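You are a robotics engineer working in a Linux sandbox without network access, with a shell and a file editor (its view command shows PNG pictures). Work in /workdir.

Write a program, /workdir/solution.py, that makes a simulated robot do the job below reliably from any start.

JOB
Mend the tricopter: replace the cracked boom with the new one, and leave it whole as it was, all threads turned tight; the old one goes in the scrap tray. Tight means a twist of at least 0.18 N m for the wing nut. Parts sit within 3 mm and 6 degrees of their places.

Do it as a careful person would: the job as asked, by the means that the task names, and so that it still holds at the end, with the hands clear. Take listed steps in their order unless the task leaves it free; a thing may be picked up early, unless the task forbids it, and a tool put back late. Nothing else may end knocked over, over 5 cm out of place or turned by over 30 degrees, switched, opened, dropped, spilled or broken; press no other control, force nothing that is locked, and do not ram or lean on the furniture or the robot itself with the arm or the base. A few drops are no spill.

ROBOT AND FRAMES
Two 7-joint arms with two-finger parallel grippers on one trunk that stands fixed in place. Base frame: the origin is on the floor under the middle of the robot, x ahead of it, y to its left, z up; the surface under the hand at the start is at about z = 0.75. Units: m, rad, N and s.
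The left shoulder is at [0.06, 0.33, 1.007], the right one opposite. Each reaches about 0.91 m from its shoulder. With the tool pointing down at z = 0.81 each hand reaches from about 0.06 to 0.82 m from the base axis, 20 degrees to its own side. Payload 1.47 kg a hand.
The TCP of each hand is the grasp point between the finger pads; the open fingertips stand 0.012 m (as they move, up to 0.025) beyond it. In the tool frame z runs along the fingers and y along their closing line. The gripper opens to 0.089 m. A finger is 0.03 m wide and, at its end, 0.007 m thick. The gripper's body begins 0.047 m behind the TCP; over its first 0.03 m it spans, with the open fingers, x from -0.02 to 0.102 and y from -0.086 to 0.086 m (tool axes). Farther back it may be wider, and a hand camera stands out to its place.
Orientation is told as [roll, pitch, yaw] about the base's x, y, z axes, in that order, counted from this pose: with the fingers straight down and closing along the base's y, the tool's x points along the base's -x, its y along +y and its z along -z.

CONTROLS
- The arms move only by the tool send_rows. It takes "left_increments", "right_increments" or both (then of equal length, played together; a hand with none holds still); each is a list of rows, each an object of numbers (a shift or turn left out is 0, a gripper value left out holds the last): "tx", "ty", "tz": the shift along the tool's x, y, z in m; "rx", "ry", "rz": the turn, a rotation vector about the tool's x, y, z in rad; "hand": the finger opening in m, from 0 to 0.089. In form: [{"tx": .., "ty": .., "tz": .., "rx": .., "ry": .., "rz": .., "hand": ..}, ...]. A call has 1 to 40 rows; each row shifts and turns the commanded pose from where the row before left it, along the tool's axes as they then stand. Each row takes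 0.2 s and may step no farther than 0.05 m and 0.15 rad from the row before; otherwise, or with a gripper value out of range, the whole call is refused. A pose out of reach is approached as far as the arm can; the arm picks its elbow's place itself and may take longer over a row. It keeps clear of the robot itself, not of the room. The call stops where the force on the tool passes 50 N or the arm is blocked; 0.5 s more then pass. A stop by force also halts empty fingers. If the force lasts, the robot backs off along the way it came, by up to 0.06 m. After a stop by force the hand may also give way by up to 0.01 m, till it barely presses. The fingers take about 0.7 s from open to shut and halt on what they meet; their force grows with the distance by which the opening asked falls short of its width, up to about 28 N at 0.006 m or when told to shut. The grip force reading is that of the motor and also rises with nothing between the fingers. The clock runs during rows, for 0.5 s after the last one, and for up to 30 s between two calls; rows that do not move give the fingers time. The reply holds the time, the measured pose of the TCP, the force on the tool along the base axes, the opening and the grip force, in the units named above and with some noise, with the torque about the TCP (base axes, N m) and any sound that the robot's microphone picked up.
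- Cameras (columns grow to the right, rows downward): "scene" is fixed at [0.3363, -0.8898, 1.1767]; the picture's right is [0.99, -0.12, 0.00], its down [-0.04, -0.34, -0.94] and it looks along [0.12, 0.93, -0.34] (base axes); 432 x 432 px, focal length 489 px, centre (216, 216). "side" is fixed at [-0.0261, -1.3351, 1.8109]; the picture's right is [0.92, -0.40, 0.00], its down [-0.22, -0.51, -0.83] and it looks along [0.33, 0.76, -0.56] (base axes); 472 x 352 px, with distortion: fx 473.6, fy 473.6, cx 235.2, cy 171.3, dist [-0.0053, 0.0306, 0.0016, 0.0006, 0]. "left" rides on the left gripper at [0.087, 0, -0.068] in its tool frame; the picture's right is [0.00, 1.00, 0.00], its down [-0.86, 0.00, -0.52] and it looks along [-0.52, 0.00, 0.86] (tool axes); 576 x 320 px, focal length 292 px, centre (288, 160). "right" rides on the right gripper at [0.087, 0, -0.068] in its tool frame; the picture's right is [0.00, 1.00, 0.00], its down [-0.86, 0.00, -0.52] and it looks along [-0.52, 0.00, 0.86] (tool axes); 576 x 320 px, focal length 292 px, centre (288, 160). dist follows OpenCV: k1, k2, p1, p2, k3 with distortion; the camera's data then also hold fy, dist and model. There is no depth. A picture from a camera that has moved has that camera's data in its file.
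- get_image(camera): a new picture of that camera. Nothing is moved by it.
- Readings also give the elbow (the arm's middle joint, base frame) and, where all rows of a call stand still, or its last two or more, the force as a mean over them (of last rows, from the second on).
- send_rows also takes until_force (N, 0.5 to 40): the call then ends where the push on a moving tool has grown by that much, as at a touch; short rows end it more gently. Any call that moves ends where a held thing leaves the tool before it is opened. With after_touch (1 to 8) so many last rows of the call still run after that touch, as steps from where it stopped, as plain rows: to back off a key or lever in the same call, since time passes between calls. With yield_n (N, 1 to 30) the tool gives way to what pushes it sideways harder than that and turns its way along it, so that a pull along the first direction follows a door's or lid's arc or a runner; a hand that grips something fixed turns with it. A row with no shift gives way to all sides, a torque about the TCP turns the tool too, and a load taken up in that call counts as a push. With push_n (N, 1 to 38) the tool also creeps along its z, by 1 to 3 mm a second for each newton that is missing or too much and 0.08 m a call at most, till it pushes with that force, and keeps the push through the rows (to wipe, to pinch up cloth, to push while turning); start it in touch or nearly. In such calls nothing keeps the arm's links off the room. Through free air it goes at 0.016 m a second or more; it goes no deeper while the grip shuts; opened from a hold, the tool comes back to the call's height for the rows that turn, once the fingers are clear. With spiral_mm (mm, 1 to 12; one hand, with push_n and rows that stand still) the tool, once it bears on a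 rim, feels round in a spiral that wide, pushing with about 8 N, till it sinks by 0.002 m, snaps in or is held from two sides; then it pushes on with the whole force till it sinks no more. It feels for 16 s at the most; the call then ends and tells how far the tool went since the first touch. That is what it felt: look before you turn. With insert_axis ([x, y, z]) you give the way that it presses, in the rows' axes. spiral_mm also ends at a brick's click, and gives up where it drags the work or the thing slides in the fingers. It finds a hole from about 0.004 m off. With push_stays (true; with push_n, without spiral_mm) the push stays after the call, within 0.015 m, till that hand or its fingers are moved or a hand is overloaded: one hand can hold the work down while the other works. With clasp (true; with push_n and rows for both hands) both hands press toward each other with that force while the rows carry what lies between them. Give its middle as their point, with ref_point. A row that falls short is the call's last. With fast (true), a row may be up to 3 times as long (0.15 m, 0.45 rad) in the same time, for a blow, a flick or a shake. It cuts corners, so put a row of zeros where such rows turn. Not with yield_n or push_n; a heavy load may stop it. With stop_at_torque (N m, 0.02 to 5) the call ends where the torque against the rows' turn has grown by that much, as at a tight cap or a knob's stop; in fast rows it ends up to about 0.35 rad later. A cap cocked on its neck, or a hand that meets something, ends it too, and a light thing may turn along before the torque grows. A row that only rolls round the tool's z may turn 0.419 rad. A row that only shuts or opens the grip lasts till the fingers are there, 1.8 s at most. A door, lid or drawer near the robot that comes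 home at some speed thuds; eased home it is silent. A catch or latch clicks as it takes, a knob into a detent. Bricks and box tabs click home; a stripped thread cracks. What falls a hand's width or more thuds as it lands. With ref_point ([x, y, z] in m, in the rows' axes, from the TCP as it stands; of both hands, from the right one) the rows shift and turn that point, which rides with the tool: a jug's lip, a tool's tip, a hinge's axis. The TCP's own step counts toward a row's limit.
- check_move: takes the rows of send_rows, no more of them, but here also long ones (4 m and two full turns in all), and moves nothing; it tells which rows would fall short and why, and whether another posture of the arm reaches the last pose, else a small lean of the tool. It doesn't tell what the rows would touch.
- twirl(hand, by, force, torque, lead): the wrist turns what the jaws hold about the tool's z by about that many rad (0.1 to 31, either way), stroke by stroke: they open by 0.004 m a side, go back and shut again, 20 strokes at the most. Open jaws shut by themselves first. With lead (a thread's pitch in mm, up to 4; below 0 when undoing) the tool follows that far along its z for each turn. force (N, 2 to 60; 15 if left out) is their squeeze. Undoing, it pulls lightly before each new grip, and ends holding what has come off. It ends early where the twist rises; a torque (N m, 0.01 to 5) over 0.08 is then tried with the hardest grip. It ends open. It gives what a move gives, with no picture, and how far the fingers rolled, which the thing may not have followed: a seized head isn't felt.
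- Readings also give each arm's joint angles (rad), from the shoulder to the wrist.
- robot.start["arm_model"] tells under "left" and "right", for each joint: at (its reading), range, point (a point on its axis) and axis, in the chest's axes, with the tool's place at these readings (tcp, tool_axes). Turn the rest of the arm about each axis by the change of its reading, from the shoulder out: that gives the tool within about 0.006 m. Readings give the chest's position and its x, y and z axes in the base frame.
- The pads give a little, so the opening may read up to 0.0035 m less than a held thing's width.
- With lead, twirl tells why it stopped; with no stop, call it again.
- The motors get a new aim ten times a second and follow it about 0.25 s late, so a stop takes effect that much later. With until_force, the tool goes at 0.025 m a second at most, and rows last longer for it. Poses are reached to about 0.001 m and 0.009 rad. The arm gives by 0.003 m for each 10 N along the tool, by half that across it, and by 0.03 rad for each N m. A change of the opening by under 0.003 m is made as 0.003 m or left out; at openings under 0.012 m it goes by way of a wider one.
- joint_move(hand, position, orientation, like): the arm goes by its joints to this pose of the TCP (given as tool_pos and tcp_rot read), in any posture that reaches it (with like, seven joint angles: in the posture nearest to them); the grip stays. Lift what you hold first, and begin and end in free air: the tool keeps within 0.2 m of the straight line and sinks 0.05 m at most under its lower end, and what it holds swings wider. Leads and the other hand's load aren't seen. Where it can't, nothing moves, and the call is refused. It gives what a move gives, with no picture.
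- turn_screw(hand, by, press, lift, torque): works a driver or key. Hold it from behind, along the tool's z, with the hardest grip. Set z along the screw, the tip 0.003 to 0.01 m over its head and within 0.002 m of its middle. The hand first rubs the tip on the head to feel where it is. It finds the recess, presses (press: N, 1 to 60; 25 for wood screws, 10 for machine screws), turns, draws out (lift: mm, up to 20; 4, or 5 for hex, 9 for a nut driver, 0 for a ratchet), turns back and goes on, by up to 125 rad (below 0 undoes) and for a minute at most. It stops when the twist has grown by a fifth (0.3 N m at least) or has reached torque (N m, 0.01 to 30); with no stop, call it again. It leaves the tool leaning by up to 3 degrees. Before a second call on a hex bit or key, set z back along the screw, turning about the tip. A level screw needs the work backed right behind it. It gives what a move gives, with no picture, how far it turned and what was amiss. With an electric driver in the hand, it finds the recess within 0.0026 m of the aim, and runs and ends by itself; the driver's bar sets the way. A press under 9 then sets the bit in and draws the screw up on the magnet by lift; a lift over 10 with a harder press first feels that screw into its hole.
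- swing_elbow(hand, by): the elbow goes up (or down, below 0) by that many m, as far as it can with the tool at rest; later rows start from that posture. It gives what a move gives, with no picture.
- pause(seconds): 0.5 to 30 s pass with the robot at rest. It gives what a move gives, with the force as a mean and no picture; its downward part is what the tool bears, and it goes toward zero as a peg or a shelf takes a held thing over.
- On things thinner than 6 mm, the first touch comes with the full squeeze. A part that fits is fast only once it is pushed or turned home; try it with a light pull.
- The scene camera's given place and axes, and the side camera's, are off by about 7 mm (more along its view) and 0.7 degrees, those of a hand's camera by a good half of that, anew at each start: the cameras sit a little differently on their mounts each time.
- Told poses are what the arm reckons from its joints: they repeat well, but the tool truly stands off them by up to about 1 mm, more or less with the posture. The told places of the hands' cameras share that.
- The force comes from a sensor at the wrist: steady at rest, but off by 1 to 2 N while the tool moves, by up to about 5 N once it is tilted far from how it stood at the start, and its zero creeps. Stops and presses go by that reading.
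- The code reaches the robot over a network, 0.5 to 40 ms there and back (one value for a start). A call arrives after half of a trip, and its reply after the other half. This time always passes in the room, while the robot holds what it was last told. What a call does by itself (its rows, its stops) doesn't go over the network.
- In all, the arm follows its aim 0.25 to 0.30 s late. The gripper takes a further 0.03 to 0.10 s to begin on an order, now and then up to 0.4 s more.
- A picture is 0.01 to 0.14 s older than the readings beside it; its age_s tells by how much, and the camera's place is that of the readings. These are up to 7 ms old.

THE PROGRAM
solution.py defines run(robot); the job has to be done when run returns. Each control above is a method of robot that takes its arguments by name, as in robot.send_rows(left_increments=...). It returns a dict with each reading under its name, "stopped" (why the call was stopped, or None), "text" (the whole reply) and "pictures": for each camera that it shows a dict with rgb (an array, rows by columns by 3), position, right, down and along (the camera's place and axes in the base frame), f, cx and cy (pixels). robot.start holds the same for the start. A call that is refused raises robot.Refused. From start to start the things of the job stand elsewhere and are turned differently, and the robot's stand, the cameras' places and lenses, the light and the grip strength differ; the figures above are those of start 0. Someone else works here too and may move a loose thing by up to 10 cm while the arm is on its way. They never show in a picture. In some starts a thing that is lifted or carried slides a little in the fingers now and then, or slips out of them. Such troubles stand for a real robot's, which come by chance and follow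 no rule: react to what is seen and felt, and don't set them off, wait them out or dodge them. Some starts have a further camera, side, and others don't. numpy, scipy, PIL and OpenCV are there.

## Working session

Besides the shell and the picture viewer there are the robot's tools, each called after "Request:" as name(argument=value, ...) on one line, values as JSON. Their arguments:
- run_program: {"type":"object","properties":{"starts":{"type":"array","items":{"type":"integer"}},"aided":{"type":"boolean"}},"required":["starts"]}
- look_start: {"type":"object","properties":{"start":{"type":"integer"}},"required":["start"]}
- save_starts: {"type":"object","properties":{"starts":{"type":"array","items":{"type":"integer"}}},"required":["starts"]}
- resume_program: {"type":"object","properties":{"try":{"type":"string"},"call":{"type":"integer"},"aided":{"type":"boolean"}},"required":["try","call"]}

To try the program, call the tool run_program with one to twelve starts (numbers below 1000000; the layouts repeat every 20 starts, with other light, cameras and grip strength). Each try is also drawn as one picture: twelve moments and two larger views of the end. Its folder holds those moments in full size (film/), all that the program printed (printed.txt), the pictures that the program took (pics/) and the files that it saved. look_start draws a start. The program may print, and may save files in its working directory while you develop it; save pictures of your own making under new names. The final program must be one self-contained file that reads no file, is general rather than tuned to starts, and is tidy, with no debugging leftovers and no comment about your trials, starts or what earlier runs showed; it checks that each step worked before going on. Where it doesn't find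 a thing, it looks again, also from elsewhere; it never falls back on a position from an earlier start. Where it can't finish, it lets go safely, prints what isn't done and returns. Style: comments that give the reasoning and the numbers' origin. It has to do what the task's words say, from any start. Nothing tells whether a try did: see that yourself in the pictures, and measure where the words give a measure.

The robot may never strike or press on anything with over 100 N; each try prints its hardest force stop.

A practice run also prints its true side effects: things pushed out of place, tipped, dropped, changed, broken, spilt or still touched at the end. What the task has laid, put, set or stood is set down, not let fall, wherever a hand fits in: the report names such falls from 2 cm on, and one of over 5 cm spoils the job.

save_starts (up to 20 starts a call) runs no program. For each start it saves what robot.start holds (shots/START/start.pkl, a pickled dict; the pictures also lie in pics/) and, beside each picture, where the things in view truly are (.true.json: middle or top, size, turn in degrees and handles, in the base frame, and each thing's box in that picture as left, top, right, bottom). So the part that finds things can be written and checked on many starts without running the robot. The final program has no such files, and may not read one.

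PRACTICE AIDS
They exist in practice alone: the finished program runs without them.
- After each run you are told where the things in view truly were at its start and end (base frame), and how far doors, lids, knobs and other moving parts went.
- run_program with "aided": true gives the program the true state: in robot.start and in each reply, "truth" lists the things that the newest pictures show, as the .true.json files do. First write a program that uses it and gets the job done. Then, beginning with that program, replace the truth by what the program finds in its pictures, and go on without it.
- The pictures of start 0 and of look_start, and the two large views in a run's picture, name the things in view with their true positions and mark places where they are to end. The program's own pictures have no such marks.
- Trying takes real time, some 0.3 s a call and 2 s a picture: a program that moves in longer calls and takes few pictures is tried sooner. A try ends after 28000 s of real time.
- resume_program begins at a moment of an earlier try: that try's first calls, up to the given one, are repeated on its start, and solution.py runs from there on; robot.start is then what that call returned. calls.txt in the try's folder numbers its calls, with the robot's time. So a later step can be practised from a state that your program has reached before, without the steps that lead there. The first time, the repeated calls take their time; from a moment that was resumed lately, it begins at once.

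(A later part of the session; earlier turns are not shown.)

View /workdir/v/m.png

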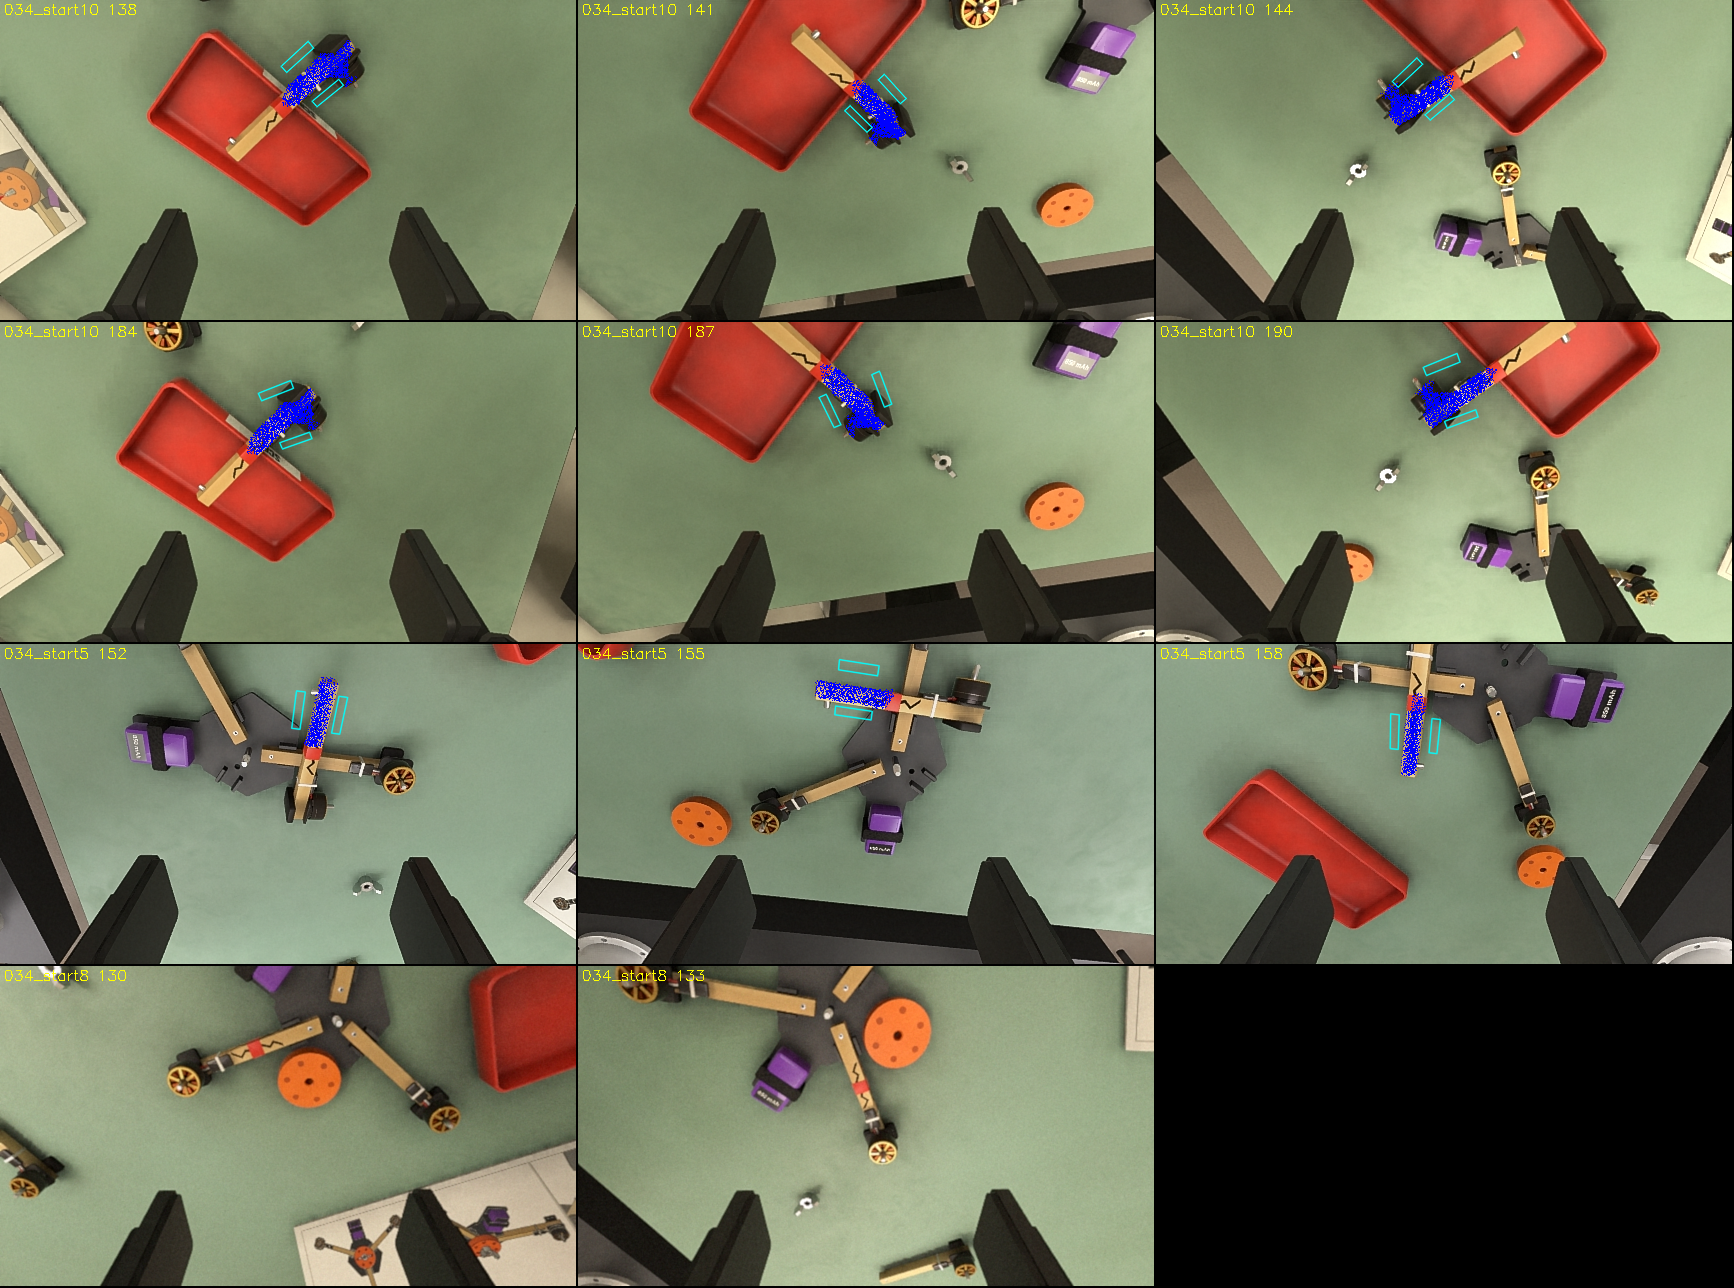

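```bash
cd /workdir && wc -l see.py arm.py job.py dev.py inj.py && cat see.py
```

```text
  676 see.py
  191 arm.py
  851 job.py
   67 dev.py
   26 inj.py
 1811 total
import math
from collections import namedtuple

import cv2
import numpy as np
from scipy import ndimage
from scipy.optimize import least_squares
from scipy.spatial.transform import Rotation

# ---------------------------------------------------------------- frames

FLIP = np.diag([-1.0, 1.0, -1.0])      # tool axes at roll = pitch = yaw = 0
UP = np.array([0.0, 0.0, 1.0])
THIRD = 2 * math.pi / 3


def wrap(angle, period=2 * math.pi):
    return (angle + period / 2) % period - period / 2


def heading(yaw):
    return np.array([math.cos(yaw), math.sin(yaw), 0.0])


def at(p, z):
    return np.array([p[0], p[1], z], float)


def apart(a, b):
    return math.hypot(a[0] - b[0], a[1] - b[1])


def frame(p, yaw=0.0, pitch=0.0, roll=0.0):
    T = np.eye(4)
    T[:3, :3] = Rotation.from_euler('xyz', [roll, pitch, yaw]).as_matrix()
    T[:3, 3] = p
    return T


def place(T, points):
    return np.asarray(points, float) @ T[:3, :3].T + T[:3, 3]


def origin(T):
    return T[:3, 3].copy()


def yaw_of(T):
    return math.atan2(T[1, 0], T[0, 0])


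def shifted(T, shift):
    return frame(shift) @ T


def raised(T, z):
    return shifted(T, (z - T[2, 3]) * UP)


def relative(A, B):
    return np.linalg.inv(A) @ B


def nudged(T, x):
    """T shifted over the table by x[0], x[1] and turned about the vertical by x[2]."""
    c, s = math.cos(x[2]), math.sin(x[2])
    N = T.copy()
    N[:2, :3] = np.array([[c, -s], [s, c]]) @ T[:2, :3]
    N[:2, 3] += x[:2]
    return N


def box(xs, ys, zs):
    return np.array([(x, y, z) for x in xs for y in ys for z in zs], float)


def ring(radius, z, n, x=0.0, phase=0.0):
    a = phase + np.arange(n) * 2 * math.pi / n
    return np.stack([x + radius * np.cos(a), radius * np.sin(a), np.full(n, float(z))], 1)


def drum(radius, zs, n=16, x=0.0, phase=0.0):
    return np.vstack([ring(radius, z, n, x, phase) for z in zs])


# ---------------------------------------------------------------- the parts

PLATE = drum(0.050, (0.0, 0.006), 6, phase=math.pi / 6)
PIN_R = 0.021
WOOD = box((-0.009, 0.074), (-0.006, 0.006), (0.006, 0.018))
TAIL = box((0.074, 0.125), (-0.006, 0.006), (0.006, 0.018))
NECK = box((0.074, 0.099), (-0.006, 0.006), (0.006, 0.022))
MOTOR = drum(0.014, (0.019, 0.038), 12, x=0.111)
FOOT = box((0.099, 0.123), (-0.017, 0.017), (0.0, 0.006))
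BOOM = (WOOD, NECK, MOTOR, FOOT)
RIVET = np.array([0.0, 0.0, 0.018])
DISC = drum(0.0275, (0.0, 0.012))
DOTS = ring(0.0198, 0.012, 6)
TRAY = box((-0.1, 0.1), (-0.05, 0.05), (0.0, 0.03))
TRAY_WALLS = [box((-0.1, 0.1), (0.046 * s, 0.05 * s), (0.0, 0.03)) for s in (-1, 1)] + \
    [box((0.096 * s, 0.1 * s), (-0.05, 0.05), (0.0, 0.03)) for s in (-1, 1)]
BATTERY = place(frame((0, 0, 0), -THIRD / 2), box((0.046, 0.1), (-0.02, 0.02), (0.0, 0.032)))
GUIDES = [place(frame((0, 0, 0), k * THIRD), box((0.012, 0.05), (-0.01, 0.01), (0.0, 0.013))) for k in range(3)]
HUB = [PLATE, BATTERY, drum(0.004, (0.0, 0.038), 8), *GUIDES]


def lying(side):
    """A boom on its side rests on its inner end, the foot's edge and the motor."""
    return frame((0, 0, 0.006), 0, -0.085) @ frame((0, 0, 0), roll=side * 1.66) @ frame((0, 0, -0.012))


# ---------------------------------------------------------------- pictures

CLIPPED = 249
CELL = 0.005
GRID = np.stack(np.meshgrid(np.arange(0.1, 1.05, CELL), np.arange(-0.8, 0.7, CELL), [0.0], indexing='ij'), -1)[:, :, 0]


def depth(mask):
    return cv2.distanceTransform(np.pad(mask, 1).astype(np.uint8), cv2.DIST_L2, 5)[1:-1, 1:-1] * CELL


def morph(mask, kind, size):
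    return cv2.morphologyEx(mask.astype(np.uint8), kind, np.ones((size, size))) > 0


def local_mean(layer, mask, sigma, default):
    def spread(a):
        small = cv2.GaussianBlur(cv2.resize(np.float32(a), None, fx=0.125, fy=0.125, interpolation=cv2.INTER_AREA), (0, 0), sigma / 8)
        return cv2.resize(small, layer.shape[::-1])
    return (spread(layer * mask) + 0.01 * default) / (spread(mask) + 0.01)


class View:
    def __init__(self, picture, mount, gap):
        self.f = picture['f']
        self.centre = np.array([picture['cx'], picture['cy']])
        self.told = np.array(picture['position']), np.array([picture[k] for k in ('right', 'down', 'along')]).T
        self.remount(mount)
        rgb = np.array(picture['rgb'], np.float32)
        self.open = ~self.fingers(gap, rgb.shape[:2])
        r, g, b = rgb.transpose(2, 0, 1)
        greenish = (g > r) & (g > 1.05 * b) & (g > 50) & (g < CLIPPED)
        tint = np.median(rgb[greenish] / g[greenish, None], 0) if greenish.sum() > 2000 else np.float32([0.87, 1.0, 0.81])
        blown = r >= CLIPPED
        self.glare = np.minimum(r, g) >= CLIPPED
        g[:] = np.where((g >= CLIPPED) & ~blown, np.maximum(g, r / tint[0]), g)
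        cloth = (abs(r - tint[0] * g) < 0.06 * g) & (abs(b - tint[2] * g) < 0.06 * g) & (g > 50) & self.open
        light = local_mean(g, cloth, 40, np.median(g[cloth]) if cloth.any() else 155)
        self.norm = rgb / (light[..., None] * tint * np.float32([1.2, 1.0, 1.09]))
        r, g, b = cv2.GaussianBlur(self.norm, (0, 0), 0.7).transpose(2, 0, 1) + 0.01
        yellowish = blown & (b < 0.85 * g)
        r = np.where(blown, np.maximum(r, g), r)
        sat, hue = (r - b) / r, (g - b) / np.maximum(r - b, 1e-3)
        green = (g - r) / np.maximum(g, 0.3) / 0.167
        self.table = (green > 0.55) & (abs(b / g - 0.917) < 0.1) & (g > 0.33)
        vivid = (r - b > 0.1) | yellowish
        self.wood = (vivid & (sat > 0.2) & (hue > 0.46) & (hue < 0.95)) | (yellowish & (g > 0.9))
        self.red = vivid & ((sat > 0.42) | blown & (sat > 0.25)) & (hue <= 0.04 + 0.2 * sat)
        self.orange = (vivid & (sat > 0.42) & (hue <= 0.46) | yellowish & (g < 1.1)) & ~self.red
        self.purple = (b > 1.35 * g) & (r > 1.1 * g) & (b > 0.3)
        plain = ~(self.table | vivid | self.purple | self.glare) & self.open
        self.dark = plain & (g < 0.6)
        self.pale = plain & (g > 0.45) & (abs(green) < 0.55)
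        self.timber = self.wood | self.glare
        self.washed_out = np.mean(light * tint[0] > 0.85 * CLIPPED)

    def remount(self, mount):
        p, axes = self.told
        self.eye = p + axes @ mount[:3]
        self.axes = axes @ Rotation.from_rotvec(mount[3:]).as_matrix()

    def fingers(self, gap, shape):
        axes = np.array([[0.0, 1.0, 0.0], [-0.8559, 0.0, -0.5172], [-0.5172, 0.0, 0.8559]]).T
        mask = np.zeros(shape, np.uint8)
        for s in (-1, 1):
            inner = gap / 2 - 0.003
            for part in (box((-0.018, 0.018), (s * inner, s * (inner + 0.021)), (-0.04, fingertip(gap) + 0.003)),
                         box((-0.018, 0.018), (s * inner, s * (inner + 0.036)), (-0.045, fingertip(gap) - 0.03))):
                q = (part - (0.087, 0.0, -0.068)) @ axes
                uv = self.centre + self.f * q[:, :2] / q[:, 2:]
                cv2.fillConvexPoly(mask, cv2.convexHull(uv.astype(np.int32)), 1)
        return mask > 0

    def pixels(self, points):
        q = (np.asarray(points) - self.eye) @ self.axes
        return self.centre + self.f * q[..., :2] / np.maximum(q[..., 2:], 0.02)

    def onto(self, uv, z):
        d = (np.asarray(uv, float) - self.centre) / self.f
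        d = np.concatenate([d, np.ones_like(d[..., :1])], -1) @ self.axes.T
        return self.eye + d * (z - self.eye[2]) / np.minimum(d[..., 2:], -0.05)

    def sample(self, layer, uv, border=cv2.BORDER_CONSTANT):
        uv = np.asarray(uv, np.float32)
        flat = uv.reshape(-1, uv.shape[-2], 2)
        out = cv2.remap(np.asarray(layer, np.float32), flat[..., 0], flat[..., 1], cv2.INTER_LINEAR, borderMode=border)
        return out.reshape(uv.shape[:-1])

    def share(self, layer, points):
        return float(self.sample(layer, self.pixels(points)).mean())

    def on_table(self, points):
        return self.share(self.table & self.open, points) / max(0.25, self.share(self.open, points))

    def patch(self, centre, half, step):
        s = np.arange(-round(half / step), round(half / step) + 1) * step
        points = np.stack([*np.meshgrid(centre[0] + s, centre[1] + s), np.full((len(s), len(s)), centre[2])], -1)
        return points, self.pixels(points)

    def plan(self, layer, z):
        return self.sample(layer, self.pixels(GRID + z * UP))

    def hull(self, points):
        uv = self.pixels(points)
        return uv, cv2.convexHull(uv.astype(np.float32), returnPoints=False)[:, 0]


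def fingertip(gap):
    swing = 0.0355 - (0.089 - gap) / 2
    return math.sqrt(0.055 ** 2 - swing ** 2) - 0.030


def blobs(mask, least):
    n, labels, stats, _ = cv2.connectedComponentsWithStats(mask.astype(np.uint8))
    return [np.argwhere(labels == i)[:, ::-1] for i in range(1, n) if stats[i, cv2.CC_STAT_AREA] >= least]


class Evidence:
    """A map of +1 for and -1 against a part, ready to be summed over outlines."""

    def __init__(self, view, weight):
        self.view = view
        padded = np.pad(np.asarray(weight, np.float32), 1)
        self.sums = np.cumsum(padded, 1)

    def polygon(self, uv):
        step = np.roll(uv, -1, 0) - uv
        n = int(min(60, max(3, np.abs(step[:, 1]).max() / 2)))
        t = (np.arange(n)[:, None] + 0.5) / n
        rim = uv[:, None] + t * step[:, None] + (0.5, 1.0)
        return float(self.view.sample(self.sums, rim, cv2.BORDER_REPLICATE).mean(1) @ step[:, 1])

    def __call__(self, points):
        uv, hull = self.view.hull(points)
        return self.polygon(uv[hull])


def climb(score, start, steps, rounds, move=nudged):
    """Pattern search: try a step each way in each direction, halve the steps when none helps."""
    x, steps = np.zeros(len(steps)), np.diag(steps)
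    best = score(start)
    for _ in range(rounds):
        for _ in range(25):
            before = best
            for step in (*steps, *-steps):
                value = score(move(start, x + step))
                if value > best + 1e-6:
                    best, x = value, x + step
            if best == before:
                break
        steps = steps / 2
    return best, move(start, x)


def edges(view, layer, corners, T, reach, contrast, keep):
    uv, hull = view.hull(place(T, corners))
    points, normals = [], []
    for a, b in zip(hull, np.roll(hull, -1)):
        side = uv[b] - uv[a]
        n = int(min(60, np.linalg.norm(side) / 3))
        if n > 2:
            t = (np.arange(1, n - 1)[:, None] + 0.5) / n
            points.append(corners[a] + t * (corners[b] - corners[a]))
            normals.append(np.tile(np.array([side[1], -side[0]]) / np.linalg.norm(side), (len(t), 1)))
    if not points:
        return np.zeros((0, 3)), np.zeros((0, 2)), np.zeros((0, 2))
    points, normals = np.vstack(points), np.vstack(normals)
    uv = view.pixels(place(T, points))
    s = np.arange(-reach - 3, reach + 3.1, 0.5)
    profile = view.sample(layer, uv[:, None] + s[:, None] * normals[:, None])
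    fall = profile[:, :-6] - profile[:, 6:]
    peak = fall[:, 3:-3].argmax(1) + 3
    top = fall[np.arange(len(fall)), peak]
    weight = np.clip(fall - 0.6 * top[:, None], 1e-9, None) * (abs(np.arange(fall.shape[1]) - peak[:, None]) <= 4)
    found = uv + (weight @ s[3:-3] / weight.sum(1))[:, None] * normals
    inside = (np.abs(found - view.centre) < view.centre - 5).all(1)
    good = (top > contrast) & inside & keep(points, found, normals)
    return points[good], normals[good], found[good]


def edge_misses(view, T, found):
    points, normals, uv = found
    return ((view.pixels(place(T, points)) - uv) * normals).sum(1)


def solve(misses, x, scale=0.01):
    return least_squares(misses, x, x_scale=scale, loss='cauchy', f_scale=0.7).x


def outline(view, T, parts, border=0):
    mask = np.zeros(np.add(view.table.shape, 2 * border), np.uint8)
    for part in parts:
        uv, hull = view.hull(place(T, part))
        cv2.fillConvexPoly(mask, np.round(np.clip(uv[hull], -2000, 2000) + border).astype(np.int32), 1)
    return mask > 0


def filled(view, layer, T, parts):
    mask = outline(view, T, parts) & view.open
    return (layer & mask).sum() / max(1, mask.sum())


def shown(view, T, parts):
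    return (outline(view, T, parts) & view.open).sum() / max(1, outline(view, T, parts, 300).sum())


def snugness(view, T, parts, margin=0.008):
    """Overlap of a part's outline with what is not table near it."""
    mask = outline(view, T, parts)
    near = morph(mask, cv2.MORPH_DILATE, 2 * round(margin * view.f / np.linalg.norm(view.eye - origin(T))) + 1)
    mask, thing = mask & view.open, ~view.table & view.open & near
    return (mask & thing).sum() / max(1, (mask | thing).sum())


# ---- clamp disc

def find_dots(view, near):
    points, uv = view.patch(near, 0.042, 0.0004)
    red = cv2.GaussianBlur(view.sample(view.norm[..., 0] + view.norm[..., 1], uv), (0, 0), 1.0)
    orange = view.sample(view.orange, uv)
    shifts = [(round(10 * math.sin(a)), round(10 * math.cos(a))) for a in np.arange(12) * math.pi / 6]
    around = np.min([np.roll(red, s, (0, 1)) for s in shifts], 0)
    within = np.min([np.roll(orange, s, (0, 1)) for s in shifts], 0) > 0.5
    dip = cv2.GaussianBlur(np.clip(1 - red / np.maximum(around, 0.1), 0, 0.3) * within, (0, 0), 2.0)
    dots = []
    for i, j in np.argwhere((dip == cv2.dilate(dip, np.ones((9, 9)))) & (dip > 0.03)):
        if 8 < min(i, j) and max(i, j) < len(red) - 9:
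            window = np.s_[i - 8:i + 9, j - 8:j + 9]
            weight = around[i, j] - red[window]
            weight = np.clip(weight - 0.35 * weight.max(), 1e-9, None)
            dots.append((weight[..., None] * points[window]).sum((0, 1)) / weight.sum())
    dots = np.array(dots)
    best = (3.0, None)
    for a in dots:
        for b in dots:
            for steps in (1, 2, 3):
                chord, half = b - a, steps * math.pi / 6
                c = (a + b) / 2 + np.cross(UP, chord) / 2 / math.tan(half)
                if abs(apart(a, c) / DOTS[0, 0] - 1) > 0.2 or apart(c, near) > 0.016:
                    continue
                T = frame(c - (0, 0, DOTS[0, 2]), math.atan2(a[1] - c[1], a[0] - c[0]))
                gaps = np.linalg.norm(place(T, ring(apart(a, c), DOTS[0, 2], 6))[:, None] - dots, axis=2)
                hit = gaps.min(1) < 0.0025
                score = hit.sum() - 100 * gaps.min(1)[hit].sum()
                if score > best[0]:
                    best = score, (T, DOTS[hit], view.pixels(dots[gaps.argmin(1)[hit]]))
    return best[1]


def orange_spots(view, z):
    """Middles of the orange patches that have the disc's size if they lie at height z."""
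    found = []
    for blob in blobs(cv2.morphologyEx(view.orange.astype(np.uint8), cv2.MORPH_OPEN, np.ones((3, 3))), 120):
        (x, y), radius = cv2.minEnclosingCircle(view.onto(blob, z)[:, :2].astype(np.float32) * 1000)
        if 20 < radius < 42:
            found.append(np.array([x / 1000, y / 1000, z]))
    return found


def find_disc(view, z, prior=None):
    """The disc lying flat with its underside at z: (pose, dots of the model, their pixels)."""
    for near in orange_spots(view, z + 0.01) + ([] if prior is None else [origin(prior)]):
        found = find_dots(view, at(near, z + DOTS[0, 2]))
        if found:
            T, dots, uv = found
            T = nudged(T, solve(lambda x: (view.pixels(place(nudged(T, x), dots)) - uv).ravel(), np.zeros(3)))
            return T, dots, uv
    return None


# ---- booms

def boom_score(view):
    wood = Evidence(view, 1.0 * (view.timber | view.red) + 0.6 * view.pale - (view.table | view.purple | view.orange & ~view.wood) - 0.4 * view.dark)
    black = Evidence(view, 0.4 * view.open + 0.5 * view.dark - 1.4 * (view.table | view.purple))

    def score(T):
        middle = 0.6 * black(place(T, NECK)) if upright(T) else 0.6 * wood(place(T, TAIL))
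        return wood(place(T, WOOD)) + middle + 0.8 * black(place(T, MOTOR)) + 0.4 * black(place(T, FOOT))
    return score


def boom_nudged(T, x):
    """Along and across the boom, turning about its middle, which keeps the search's directions apart."""
    u = heading(yaw_of(T))
    v = np.cross(UP, u)
    return nudged(T, [*(x[0] * u + (x[1] - 0.055 * x[2]) * v)[:2], x[2]])


def boom_quality(view, T):
    if shown(view, T, BOOM) < 0.8 or filled(view, view.timber, T, [WOOD]) < 0.15 or filled(view, view.red, T, BOOM) > 0.15:
        return 0.0
    colours = filled(view, view.timber | view.pale | view.red, T, [WOOD]) + filled(view, view.dark, T, [NECK, MOTOR, FOOT])
    return snugness(view, T, BOOM) * min(1.0, 0.4 + 0.5 * colours)


def find_booms(view, z, wanted=lambda p: True):
    """Booms that stand or lie at height z, as (snugness, pose), the best first."""
    score, found = boom_score(view), []
    sticks = blobs(morph(view.timber | view.red, cv2.MORPH_CLOSE, 5), 60) + blobs(morph(view.open & ~view.table, cv2.MORPH_OPEN, 3), 200)
    for blob in sticks:
        points = view.onto(blob, z + 0.015)
        middle = points.mean(0)
        spread, axes = np.linalg.eigh(np.cov(points[:, :2].T))
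        length, width = np.sqrt(12 * np.maximum(spread[::-1], 0))
        if not (0.028 < length < 0.21 and width < 0.07 and length > 1.8 * width and wanted(middle)) or \
                view.share(view.table, at(middle, z) + ring(0.05, 0, 24)) < 0.2:
            continue
        tries = []
        for yaw in math.atan2(axes[1, 1], axes[0, 1]) + np.array([0, math.pi]):
            for rest in (np.eye(4), lying(1), lying(-1)):
                seeds = [frame(at(middle - s * heading(yaw), z), yaw) @ rest for s in np.arange(0.0, 0.1, 0.008)]
                tries.append(climb(score, max(seeds, key=score), (0.004, 0.004, 0.06), 4, boom_nudged))
        _, T = max(tries, key=lambda t: t[0])
        found.append((boom_quality(view, T), T))
    return sorted(found, key=lambda f: -f[0])


def upright(T):
    return T[2, 2] > 0.9


def find_rivet(view, T, half=0.006):
    """Pixel of the rivet: a spot 4 mm wide that differs from the even, wooden ring round it."""
    step = 0.00025
    points, uv = view.patch(place(T, RIVET), half + 0.004, step)
    colour = np.stack([view.sample(view.norm[..., c], uv) for c in range(3)], -1)
    r = np.hypot(*np.meshgrid(*[np.arange(-16, 17) * step] * 2))

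    def mean(layer, kernel):
        return cv2.filter2D(layer, -1, np.float32(kernel / kernel.sum()))
    rim, core = abs(r - 0.0035) < 0.0004, r < 0.0018
    around = mean(colour, rim)
    uneven = np.sqrt(np.abs(mean(colour ** 2, rim) - around ** 2).sum(2))
    differs = np.sqrt(np.abs(mean(colour ** 2, core) - 2 * around * mean(colour, core) + around ** 2).sum(2))
    wooden = mean(view.sample(view.timber | (view.pale & (view.norm[..., 0] > 0.85)), uv), rim) > 0.8
    score = ((differs - 2 * uneven) * wooden / (around[..., 0] + 0.1))[16:-16, 16:-16]
    if score.max() < 0.08:
        return None
    i, j = np.array(np.unravel_index(score.argmax(), score.shape)) + 16
    window = np.s_[i - 16:i + 17, j - 16:j + 17]
    weight = np.clip(np.linalg.norm(colour[window] - around[i, j], axis=2) / differs[i, j] - 0.25, 0, 0.4) * (r < 0.0032)
    return view.pixels((weight[..., None] * points[window]).sum((0, 1)) / weight.sum())


def fit_boom(view, T):
    """An upright boom near T: its line by its outline, its place along that line by the rivet."""
    _, T = climb(boom_score(view), T, (0.002, 0.002, 0.03), 4, boom_nudged)
    uv = find_rivet(view, T, 0.008)
    if uv is None:
        return None
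    rivet, motor = view.onto(uv, T[2, 3] + RIVET[2]), place(T, (0.09, 0, 0))
    return frame(at(rivet, T[2, 3]), math.atan2(motor[1] - rivet[1], motor[0] - rivet[0]))


# ---- hub

def seat(hub, k=0):
    return hub @ frame((0, 0, 0), k * THIRD) @ frame((PIN_R, 0, 0))


def fit_hub(view, T):
    def keep(points, uv, normals):
        return (view.sample(view.table, uv + 4 * normals) > 0.5) & \
            (view.sample(view.dark | view.pale, uv - 3 * normals) > 0.5)
    x = np.zeros(3)
    for reach in (6, 3):
        found = edges(view, -view.norm[..., 1], PLATE, nudged(T, x), reach, 0.1, keep)
        x = solve(lambda x: np.r_[edge_misses(view, nudged(T, x), found), x / (0.01, 0.01, 0.2)], x)
    T = nudged(T, x)
    on_edge = found[0][abs(edge_misses(view, T, found)) < 1]
    sides = np.round(np.arctan2(on_edge[:, 1], on_edge[:, 0]) / (math.pi / 3)).astype(int) % 6
    return T if len(on_edge) >= 15 and (np.bincount(sides) >= 3).sum() >= 3 else None


def stick(first, last):
    return np.linspace((first, 0, 0.017), (last, 0, 0.017), 30)


def cracked(view, T):
    return view.share(view.red, place(T, stick(0.015, 0.07))) > 0.06


def taken(view, T):
    flanks = np.vstack([stick(0.04, 0.07) + (0, y, -0.005) for y in (-0.018, 0.018)])
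    return view.share(view.timber | view.red | view.pale, place(T, stick(0.03, 0.07))) > 0.5 and \
        filled(view, view.wood, T, [WOOD]) > 0.12 and view.on_table(place(T, flanks)) > 0.3


def find_hub(view, z, prior=None):
    wood = Evidence(view, 1.0 * (view.timber | view.red) + 0.6 * view.pale - view.table - view.purple)
    plate = Evidence(view, 1.0 * (view.open & ~view.table) - view.table)

    def score(T):
        return plate(place(T, PLATE)) + sum(wood(place(seat(T, k), WOOD)) for k in range(3))
    inside = depth(morph(view.plan(view.open & ~(view.table | view.red | view.purple), z + 0.01) > 0.5, cv2.MORPH_CLOSE, 5))
    while inside.max() > 0.028:
        middle = GRID[np.unravel_index(inside.argmax(), inside.shape)]
        inside[np.linalg.norm(GRID - middle, axis=2) < 0.08] = 0
        if view.share(view.table, at(middle, z) + ring(0.085, 0, 36)) < 0.25:
            continue
        tries = [climb(score, frame(at(middle, z), yaw), (0.008, 0.008, 0.1), 2) for yaw in np.arange(6) * THIRD / 6]
        _, T = climb(score, max(tries, key=lambda t: t[0])[1], (0.002, 0.002, 0.03), 3)
        if snugness(view, T, [PLATE] + [place(seat(np.eye(4), k), WOOD) for k in range(3)]) < 0.55:
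            continue
        seats = [k for k in range(3) if taken(view, seat(T, k))]
        if prior is not None and len(seats) >= 2:
            return frame(origin(T), yaw_of(prior) + wrap(yaw_of(T) - yaw_of(prior), THIRD))
        taped = [k for k in seats if cracked(view, seat(T, k))]
        if len(seats) >= 2 and len(taped) == 1:
            return frame(origin(T), yaw_of(T) + taped[0] * THIRD)
    return None


# ---- tray

def find_tray(view, z, prior=None):
    evidence = Evidence(view, 1.0 * view.red - view.table)

    def score(T):
        return evidence(place(T, TRAY)) - (0 if prior is None else 2000 * apart(origin(T), origin(prior)))
    seeds = [] if prior is None else [prior]
    for blob in blobs(view.red, 600):
        middle = view.onto(blob, z + 0.02).mean(0)
        seeds += [frame(at(middle, z), yaw) for yaw in np.arange(4) * math.pi / 4]
    if not seeds:
        return None
    _, T = max((climb(score, T, (0.02, 0.02, 0.2), 5) for T in seeds), key=lambda t: t[0])
    fits = snugness(view, T, [TRAY], 0.015) > 0.75 and filled(view, view.red, T, [TRAY]) > 0.5
    return T if fits and shown(view, T, [TRAY]) > (0.5 if prior is None else 0.2) else None


# ---- wing nut

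def prism(outline, shift):
    """Faces of a convex outline drawn out along shift, each as (corners, outward normal)."""
    sides = [np.array([a, b, b + shift, a + shift]) for a, b in zip(outline, np.roll(outline, -1, 0))]
    middle, faces = outline.mean(0) + shift / 2, []
    for face in (outline, outline + shift, *sides):
        normal = np.cross(face[1] - face[0], face[2] - face[1])
        faces.append((face, normal * np.sign(normal @ (face[0] - middle)) / np.linalg.norm(normal)))
    return faces


WING = np.array([(7, -2, 3.5), (12.5, -2, 7), (17.6, -2, 13), (17.6, -2, 19.5), (14, -2, 22), (10, -2, 20), (6.7, -2, 12.5)]) / 1000
NUT_SOLIDS = [prism(ring(0.0083, 0, 12), 0.0115 * UP)] + [prism(WING * (side, 1, 1), np.array([0, 0.004, 0])) for side in (-1, 1)]
NUT = np.vstack([face for solid in NUT_SOLIDS for face, _ in solid[:2]])


def greyness(view):
    r, g, b = view.norm.transpose(2, 0, 1) + 0.01
    grey = np.clip(np.minimum(1.25 - 1.5 * (g - r) / g / 0.167, (0.68 - (r - b) / r) / 0.4), 0, 1)
    bright = np.clip((np.minimum(r * 1.2, b * 1.09) - 1.25) / 0.15, 0, 1)
    return np.maximum(np.maximum(grey * ~view.wood, bright) * ~view.purple, view.glare) * view.open


def nut_picture(view, T, corner, size):
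    canvas = np.zeros((3 * size, 3 * size), np.uint8)
    eye = (view.eye - origin(T)) @ T[:3, :3]
    for solid in sorted(NUT_SOLIDS, key=lambda s: -np.linalg.norm(s[0][0].mean(0) - eye)):
        for face, normal in solid:
            ray = face[0] - eye
            if ray @ normal < 0:
                skyward = (ray - 2 * (ray @ normal) * normal) @ T[2, :3] > 0
                inward = normal[0] * face[0, 0] < -0.003 and upright(T)
                uv = (view.pixels(place(T, face)) - corner) * 3 + 1
                cv2.fillConvexPoly(canvas, np.round(uv * 16).astype(np.int32), 255 * int(skyward or inward), shift=4)
    return cv2.resize(canvas, (size, size), interpolation=cv2.INTER_AREA) / 255


def fit_nut(view, grey, seeds):
    uv = np.vstack([view.pixels(place(T, NUT)) for T in seeds])
    corner, size = np.floor(uv.min(0) - 12).astype(int), min(200, int(np.ptp(uv, axis=0).max()) + 24)
    seen = cv2.warpAffine(grey, np.float32([[1, 0, -corner[0]], [0, 1, -corner[1]]]), (size, size))

    def score(T):
        drawn = cv2.GaussianBlur(nut_picture(view, T, corner, size), (0, 0), 0.8)
        return float((drawn * (2 * seen - drawn)).sum())
    tries = [climb(score, T, (0.002, 0.002, 0.15), 2) for T in sorted(seeds, key=score)[-max(3, len(seeds) // 12):]]
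    _, T = climb(score, max(tries, key=lambda t: t[0])[1], (0.0005, 0.0005, 0.04), 3)
    uv, hull = view.hull(place(T, NUT))
    near = cv2.fillConvexPoly(np.zeros((size, size), np.uint8), (uv[hull] - corner).astype(np.int32), 1)
    drawn = nut_picture(view, T, corner, size)
    either = np.maximum(drawn, seen) * morph(near, cv2.MORPH_DILATE, 7)
    return np.minimum(drawn, seen).sum() / max(1.0, either.sum()), T


def standing_nuts(p):
    return [frame(p, yaw) for yaw in np.arange(12) * math.pi / 12]


def lying_nuts(p):
    on_side = frame((0, -0.011, 0.008), roll=-math.pi / 2)
    rests = [on_side @ frame((0, 0, 0), roll) for roll in (0, 0.35, -0.35)] + [frame((0, -0.011, 0.013), roll=-2.11)]
    return [frame(p, yaw) @ rest for yaw in np.arange(18) * math.pi / 9 for rest in rests]


def bored(view, T):
    rim, bore = (np.median(view.sample(view.norm[..., 1], view.pixels(place(T, ring(r, 0.0115, 16))))) for r in (0.0062, 0.002))
    return bore < 0.8 * rim


def find_nut(view, z, prior=None, wanted=lambda p: True):
    grey = greyness(view)

    def merit(fit):
        quality, T = fit
        around = at(place(T, (0, 0, 0.011)), z + 0.01) + ring(0.024, 0, 24)
        if view.share(view.open, place(T, NUT)) < 0.9 or view.on_table(around) < 0.65 or \
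                filled(view, view.dark, T, [solid[0][0] for solid in NUT_SOLIDS] if not upright(T) else [NUT_SOLIDS[0][1][0]]) > 0.45:
            return 0.0
        return quality - 0.17 * (upright(T) and not bored(view, T))
    if prior is not None:
        fit = fit_nut(view, grey, [prior])
        if merit(fit) > 0.68:
            return fit[1]
    found = []
    for blob in blobs(morph((grey > 0.6) & (view.norm[..., 1] > 0.45), cv2.MORPH_CLOSE, 3), 25):
        points = view.onto(blob, z + 0.012)
        middle = at(np.median(points, 0), z)
        if 0.012 < np.ptp(points, axis=0).max() < 0.05 and wanted(middle) and view.on_table(middle + ring(0.03, 0.01, 24)) > 0.55:
            found += [fit_nut(view, grey, seeds(middle)) for seeds in (standing_nuts, lying_nuts)]
    best = max(found, key=merit, default=None)
    return best[1] if found and merit(best) > 0.62 else None


# ---- a part in any pose

def relief(pieces, points):
    step = points[0, 1, 0] - points[0, 0, 0]
    heights = points[..., 2].copy()
    for piece in pieces:
        corners = np.round((piece[:, :2] - points[0, 0, :2]) / step).astype(np.int32)
        covered = cv2.fillConvexPoly(np.zeros(heights.shape, np.uint8), cv2.convexHull(corners), 1)
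        heights = np.maximum(heights, covered * piece[:, 2].max())
    return heights


def carve(views, masks, points, floor):
    space = points + np.arange(0.003, 0.065, 0.002)[:, None, None, None] * UP
    votes = sum(view.sample(mask, view.pixels(space)) for view, mask in zip(views, masks)) * (space[..., 2] > floor + 0.002)
    labels, _ = ndimage.label(votes > len(views) - 1.3)
    for label in np.argsort(-np.bincount(labels.ravel())[1:])[:6] + 1:
        body = labels == label
        sure = body & (votes > len(views) - 0.5)
        yield space[sure if sure.sum() > 0.15 * body.sum() else body]


def pinch_for(spots, points, floor):
    middle, best = spots.mean(0), (-np.inf, None, None)
    reach = 0.006 + np.linalg.norm(spots - middle, axis=1).max() / 4
    for yaw in np.arange(18) * math.pi / 18:
        axes = frame((0, 0, 0), yaw)[:3, :2]
        (u, v), (x, y) = ((spots - middle) @ axes).T, np.moveaxis((points - middle) @ axes, -1, 0)
        for along in np.linspace(-reach, reach, 5):
            between = abs(u - along) < 0.015
            if between.sum() < 20 or np.ptp(v[between]) > 0.07:
                continue
            across, half, height = (v[between].max() + v[between].min()) / 2, np.ptp(v[between]) / 2, spots[between, 2].mean()
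            swept = (abs(x - along) < 0.018) & (abs(abs(y - across) - half - 0.007) < 0.01)
            tips = max(floor[swept].max(initial=0) + 0.002, height - 0.014)
            merit = min(height - tips, 0.008) - 0.3 * half - 0.1 * abs(along)
            if tips < height and merit > best[0]:
                best = merit, frame(at(middle + axes @ (along, across), tips), yaw), 2 * half + 0.013
    return best[1:]
```

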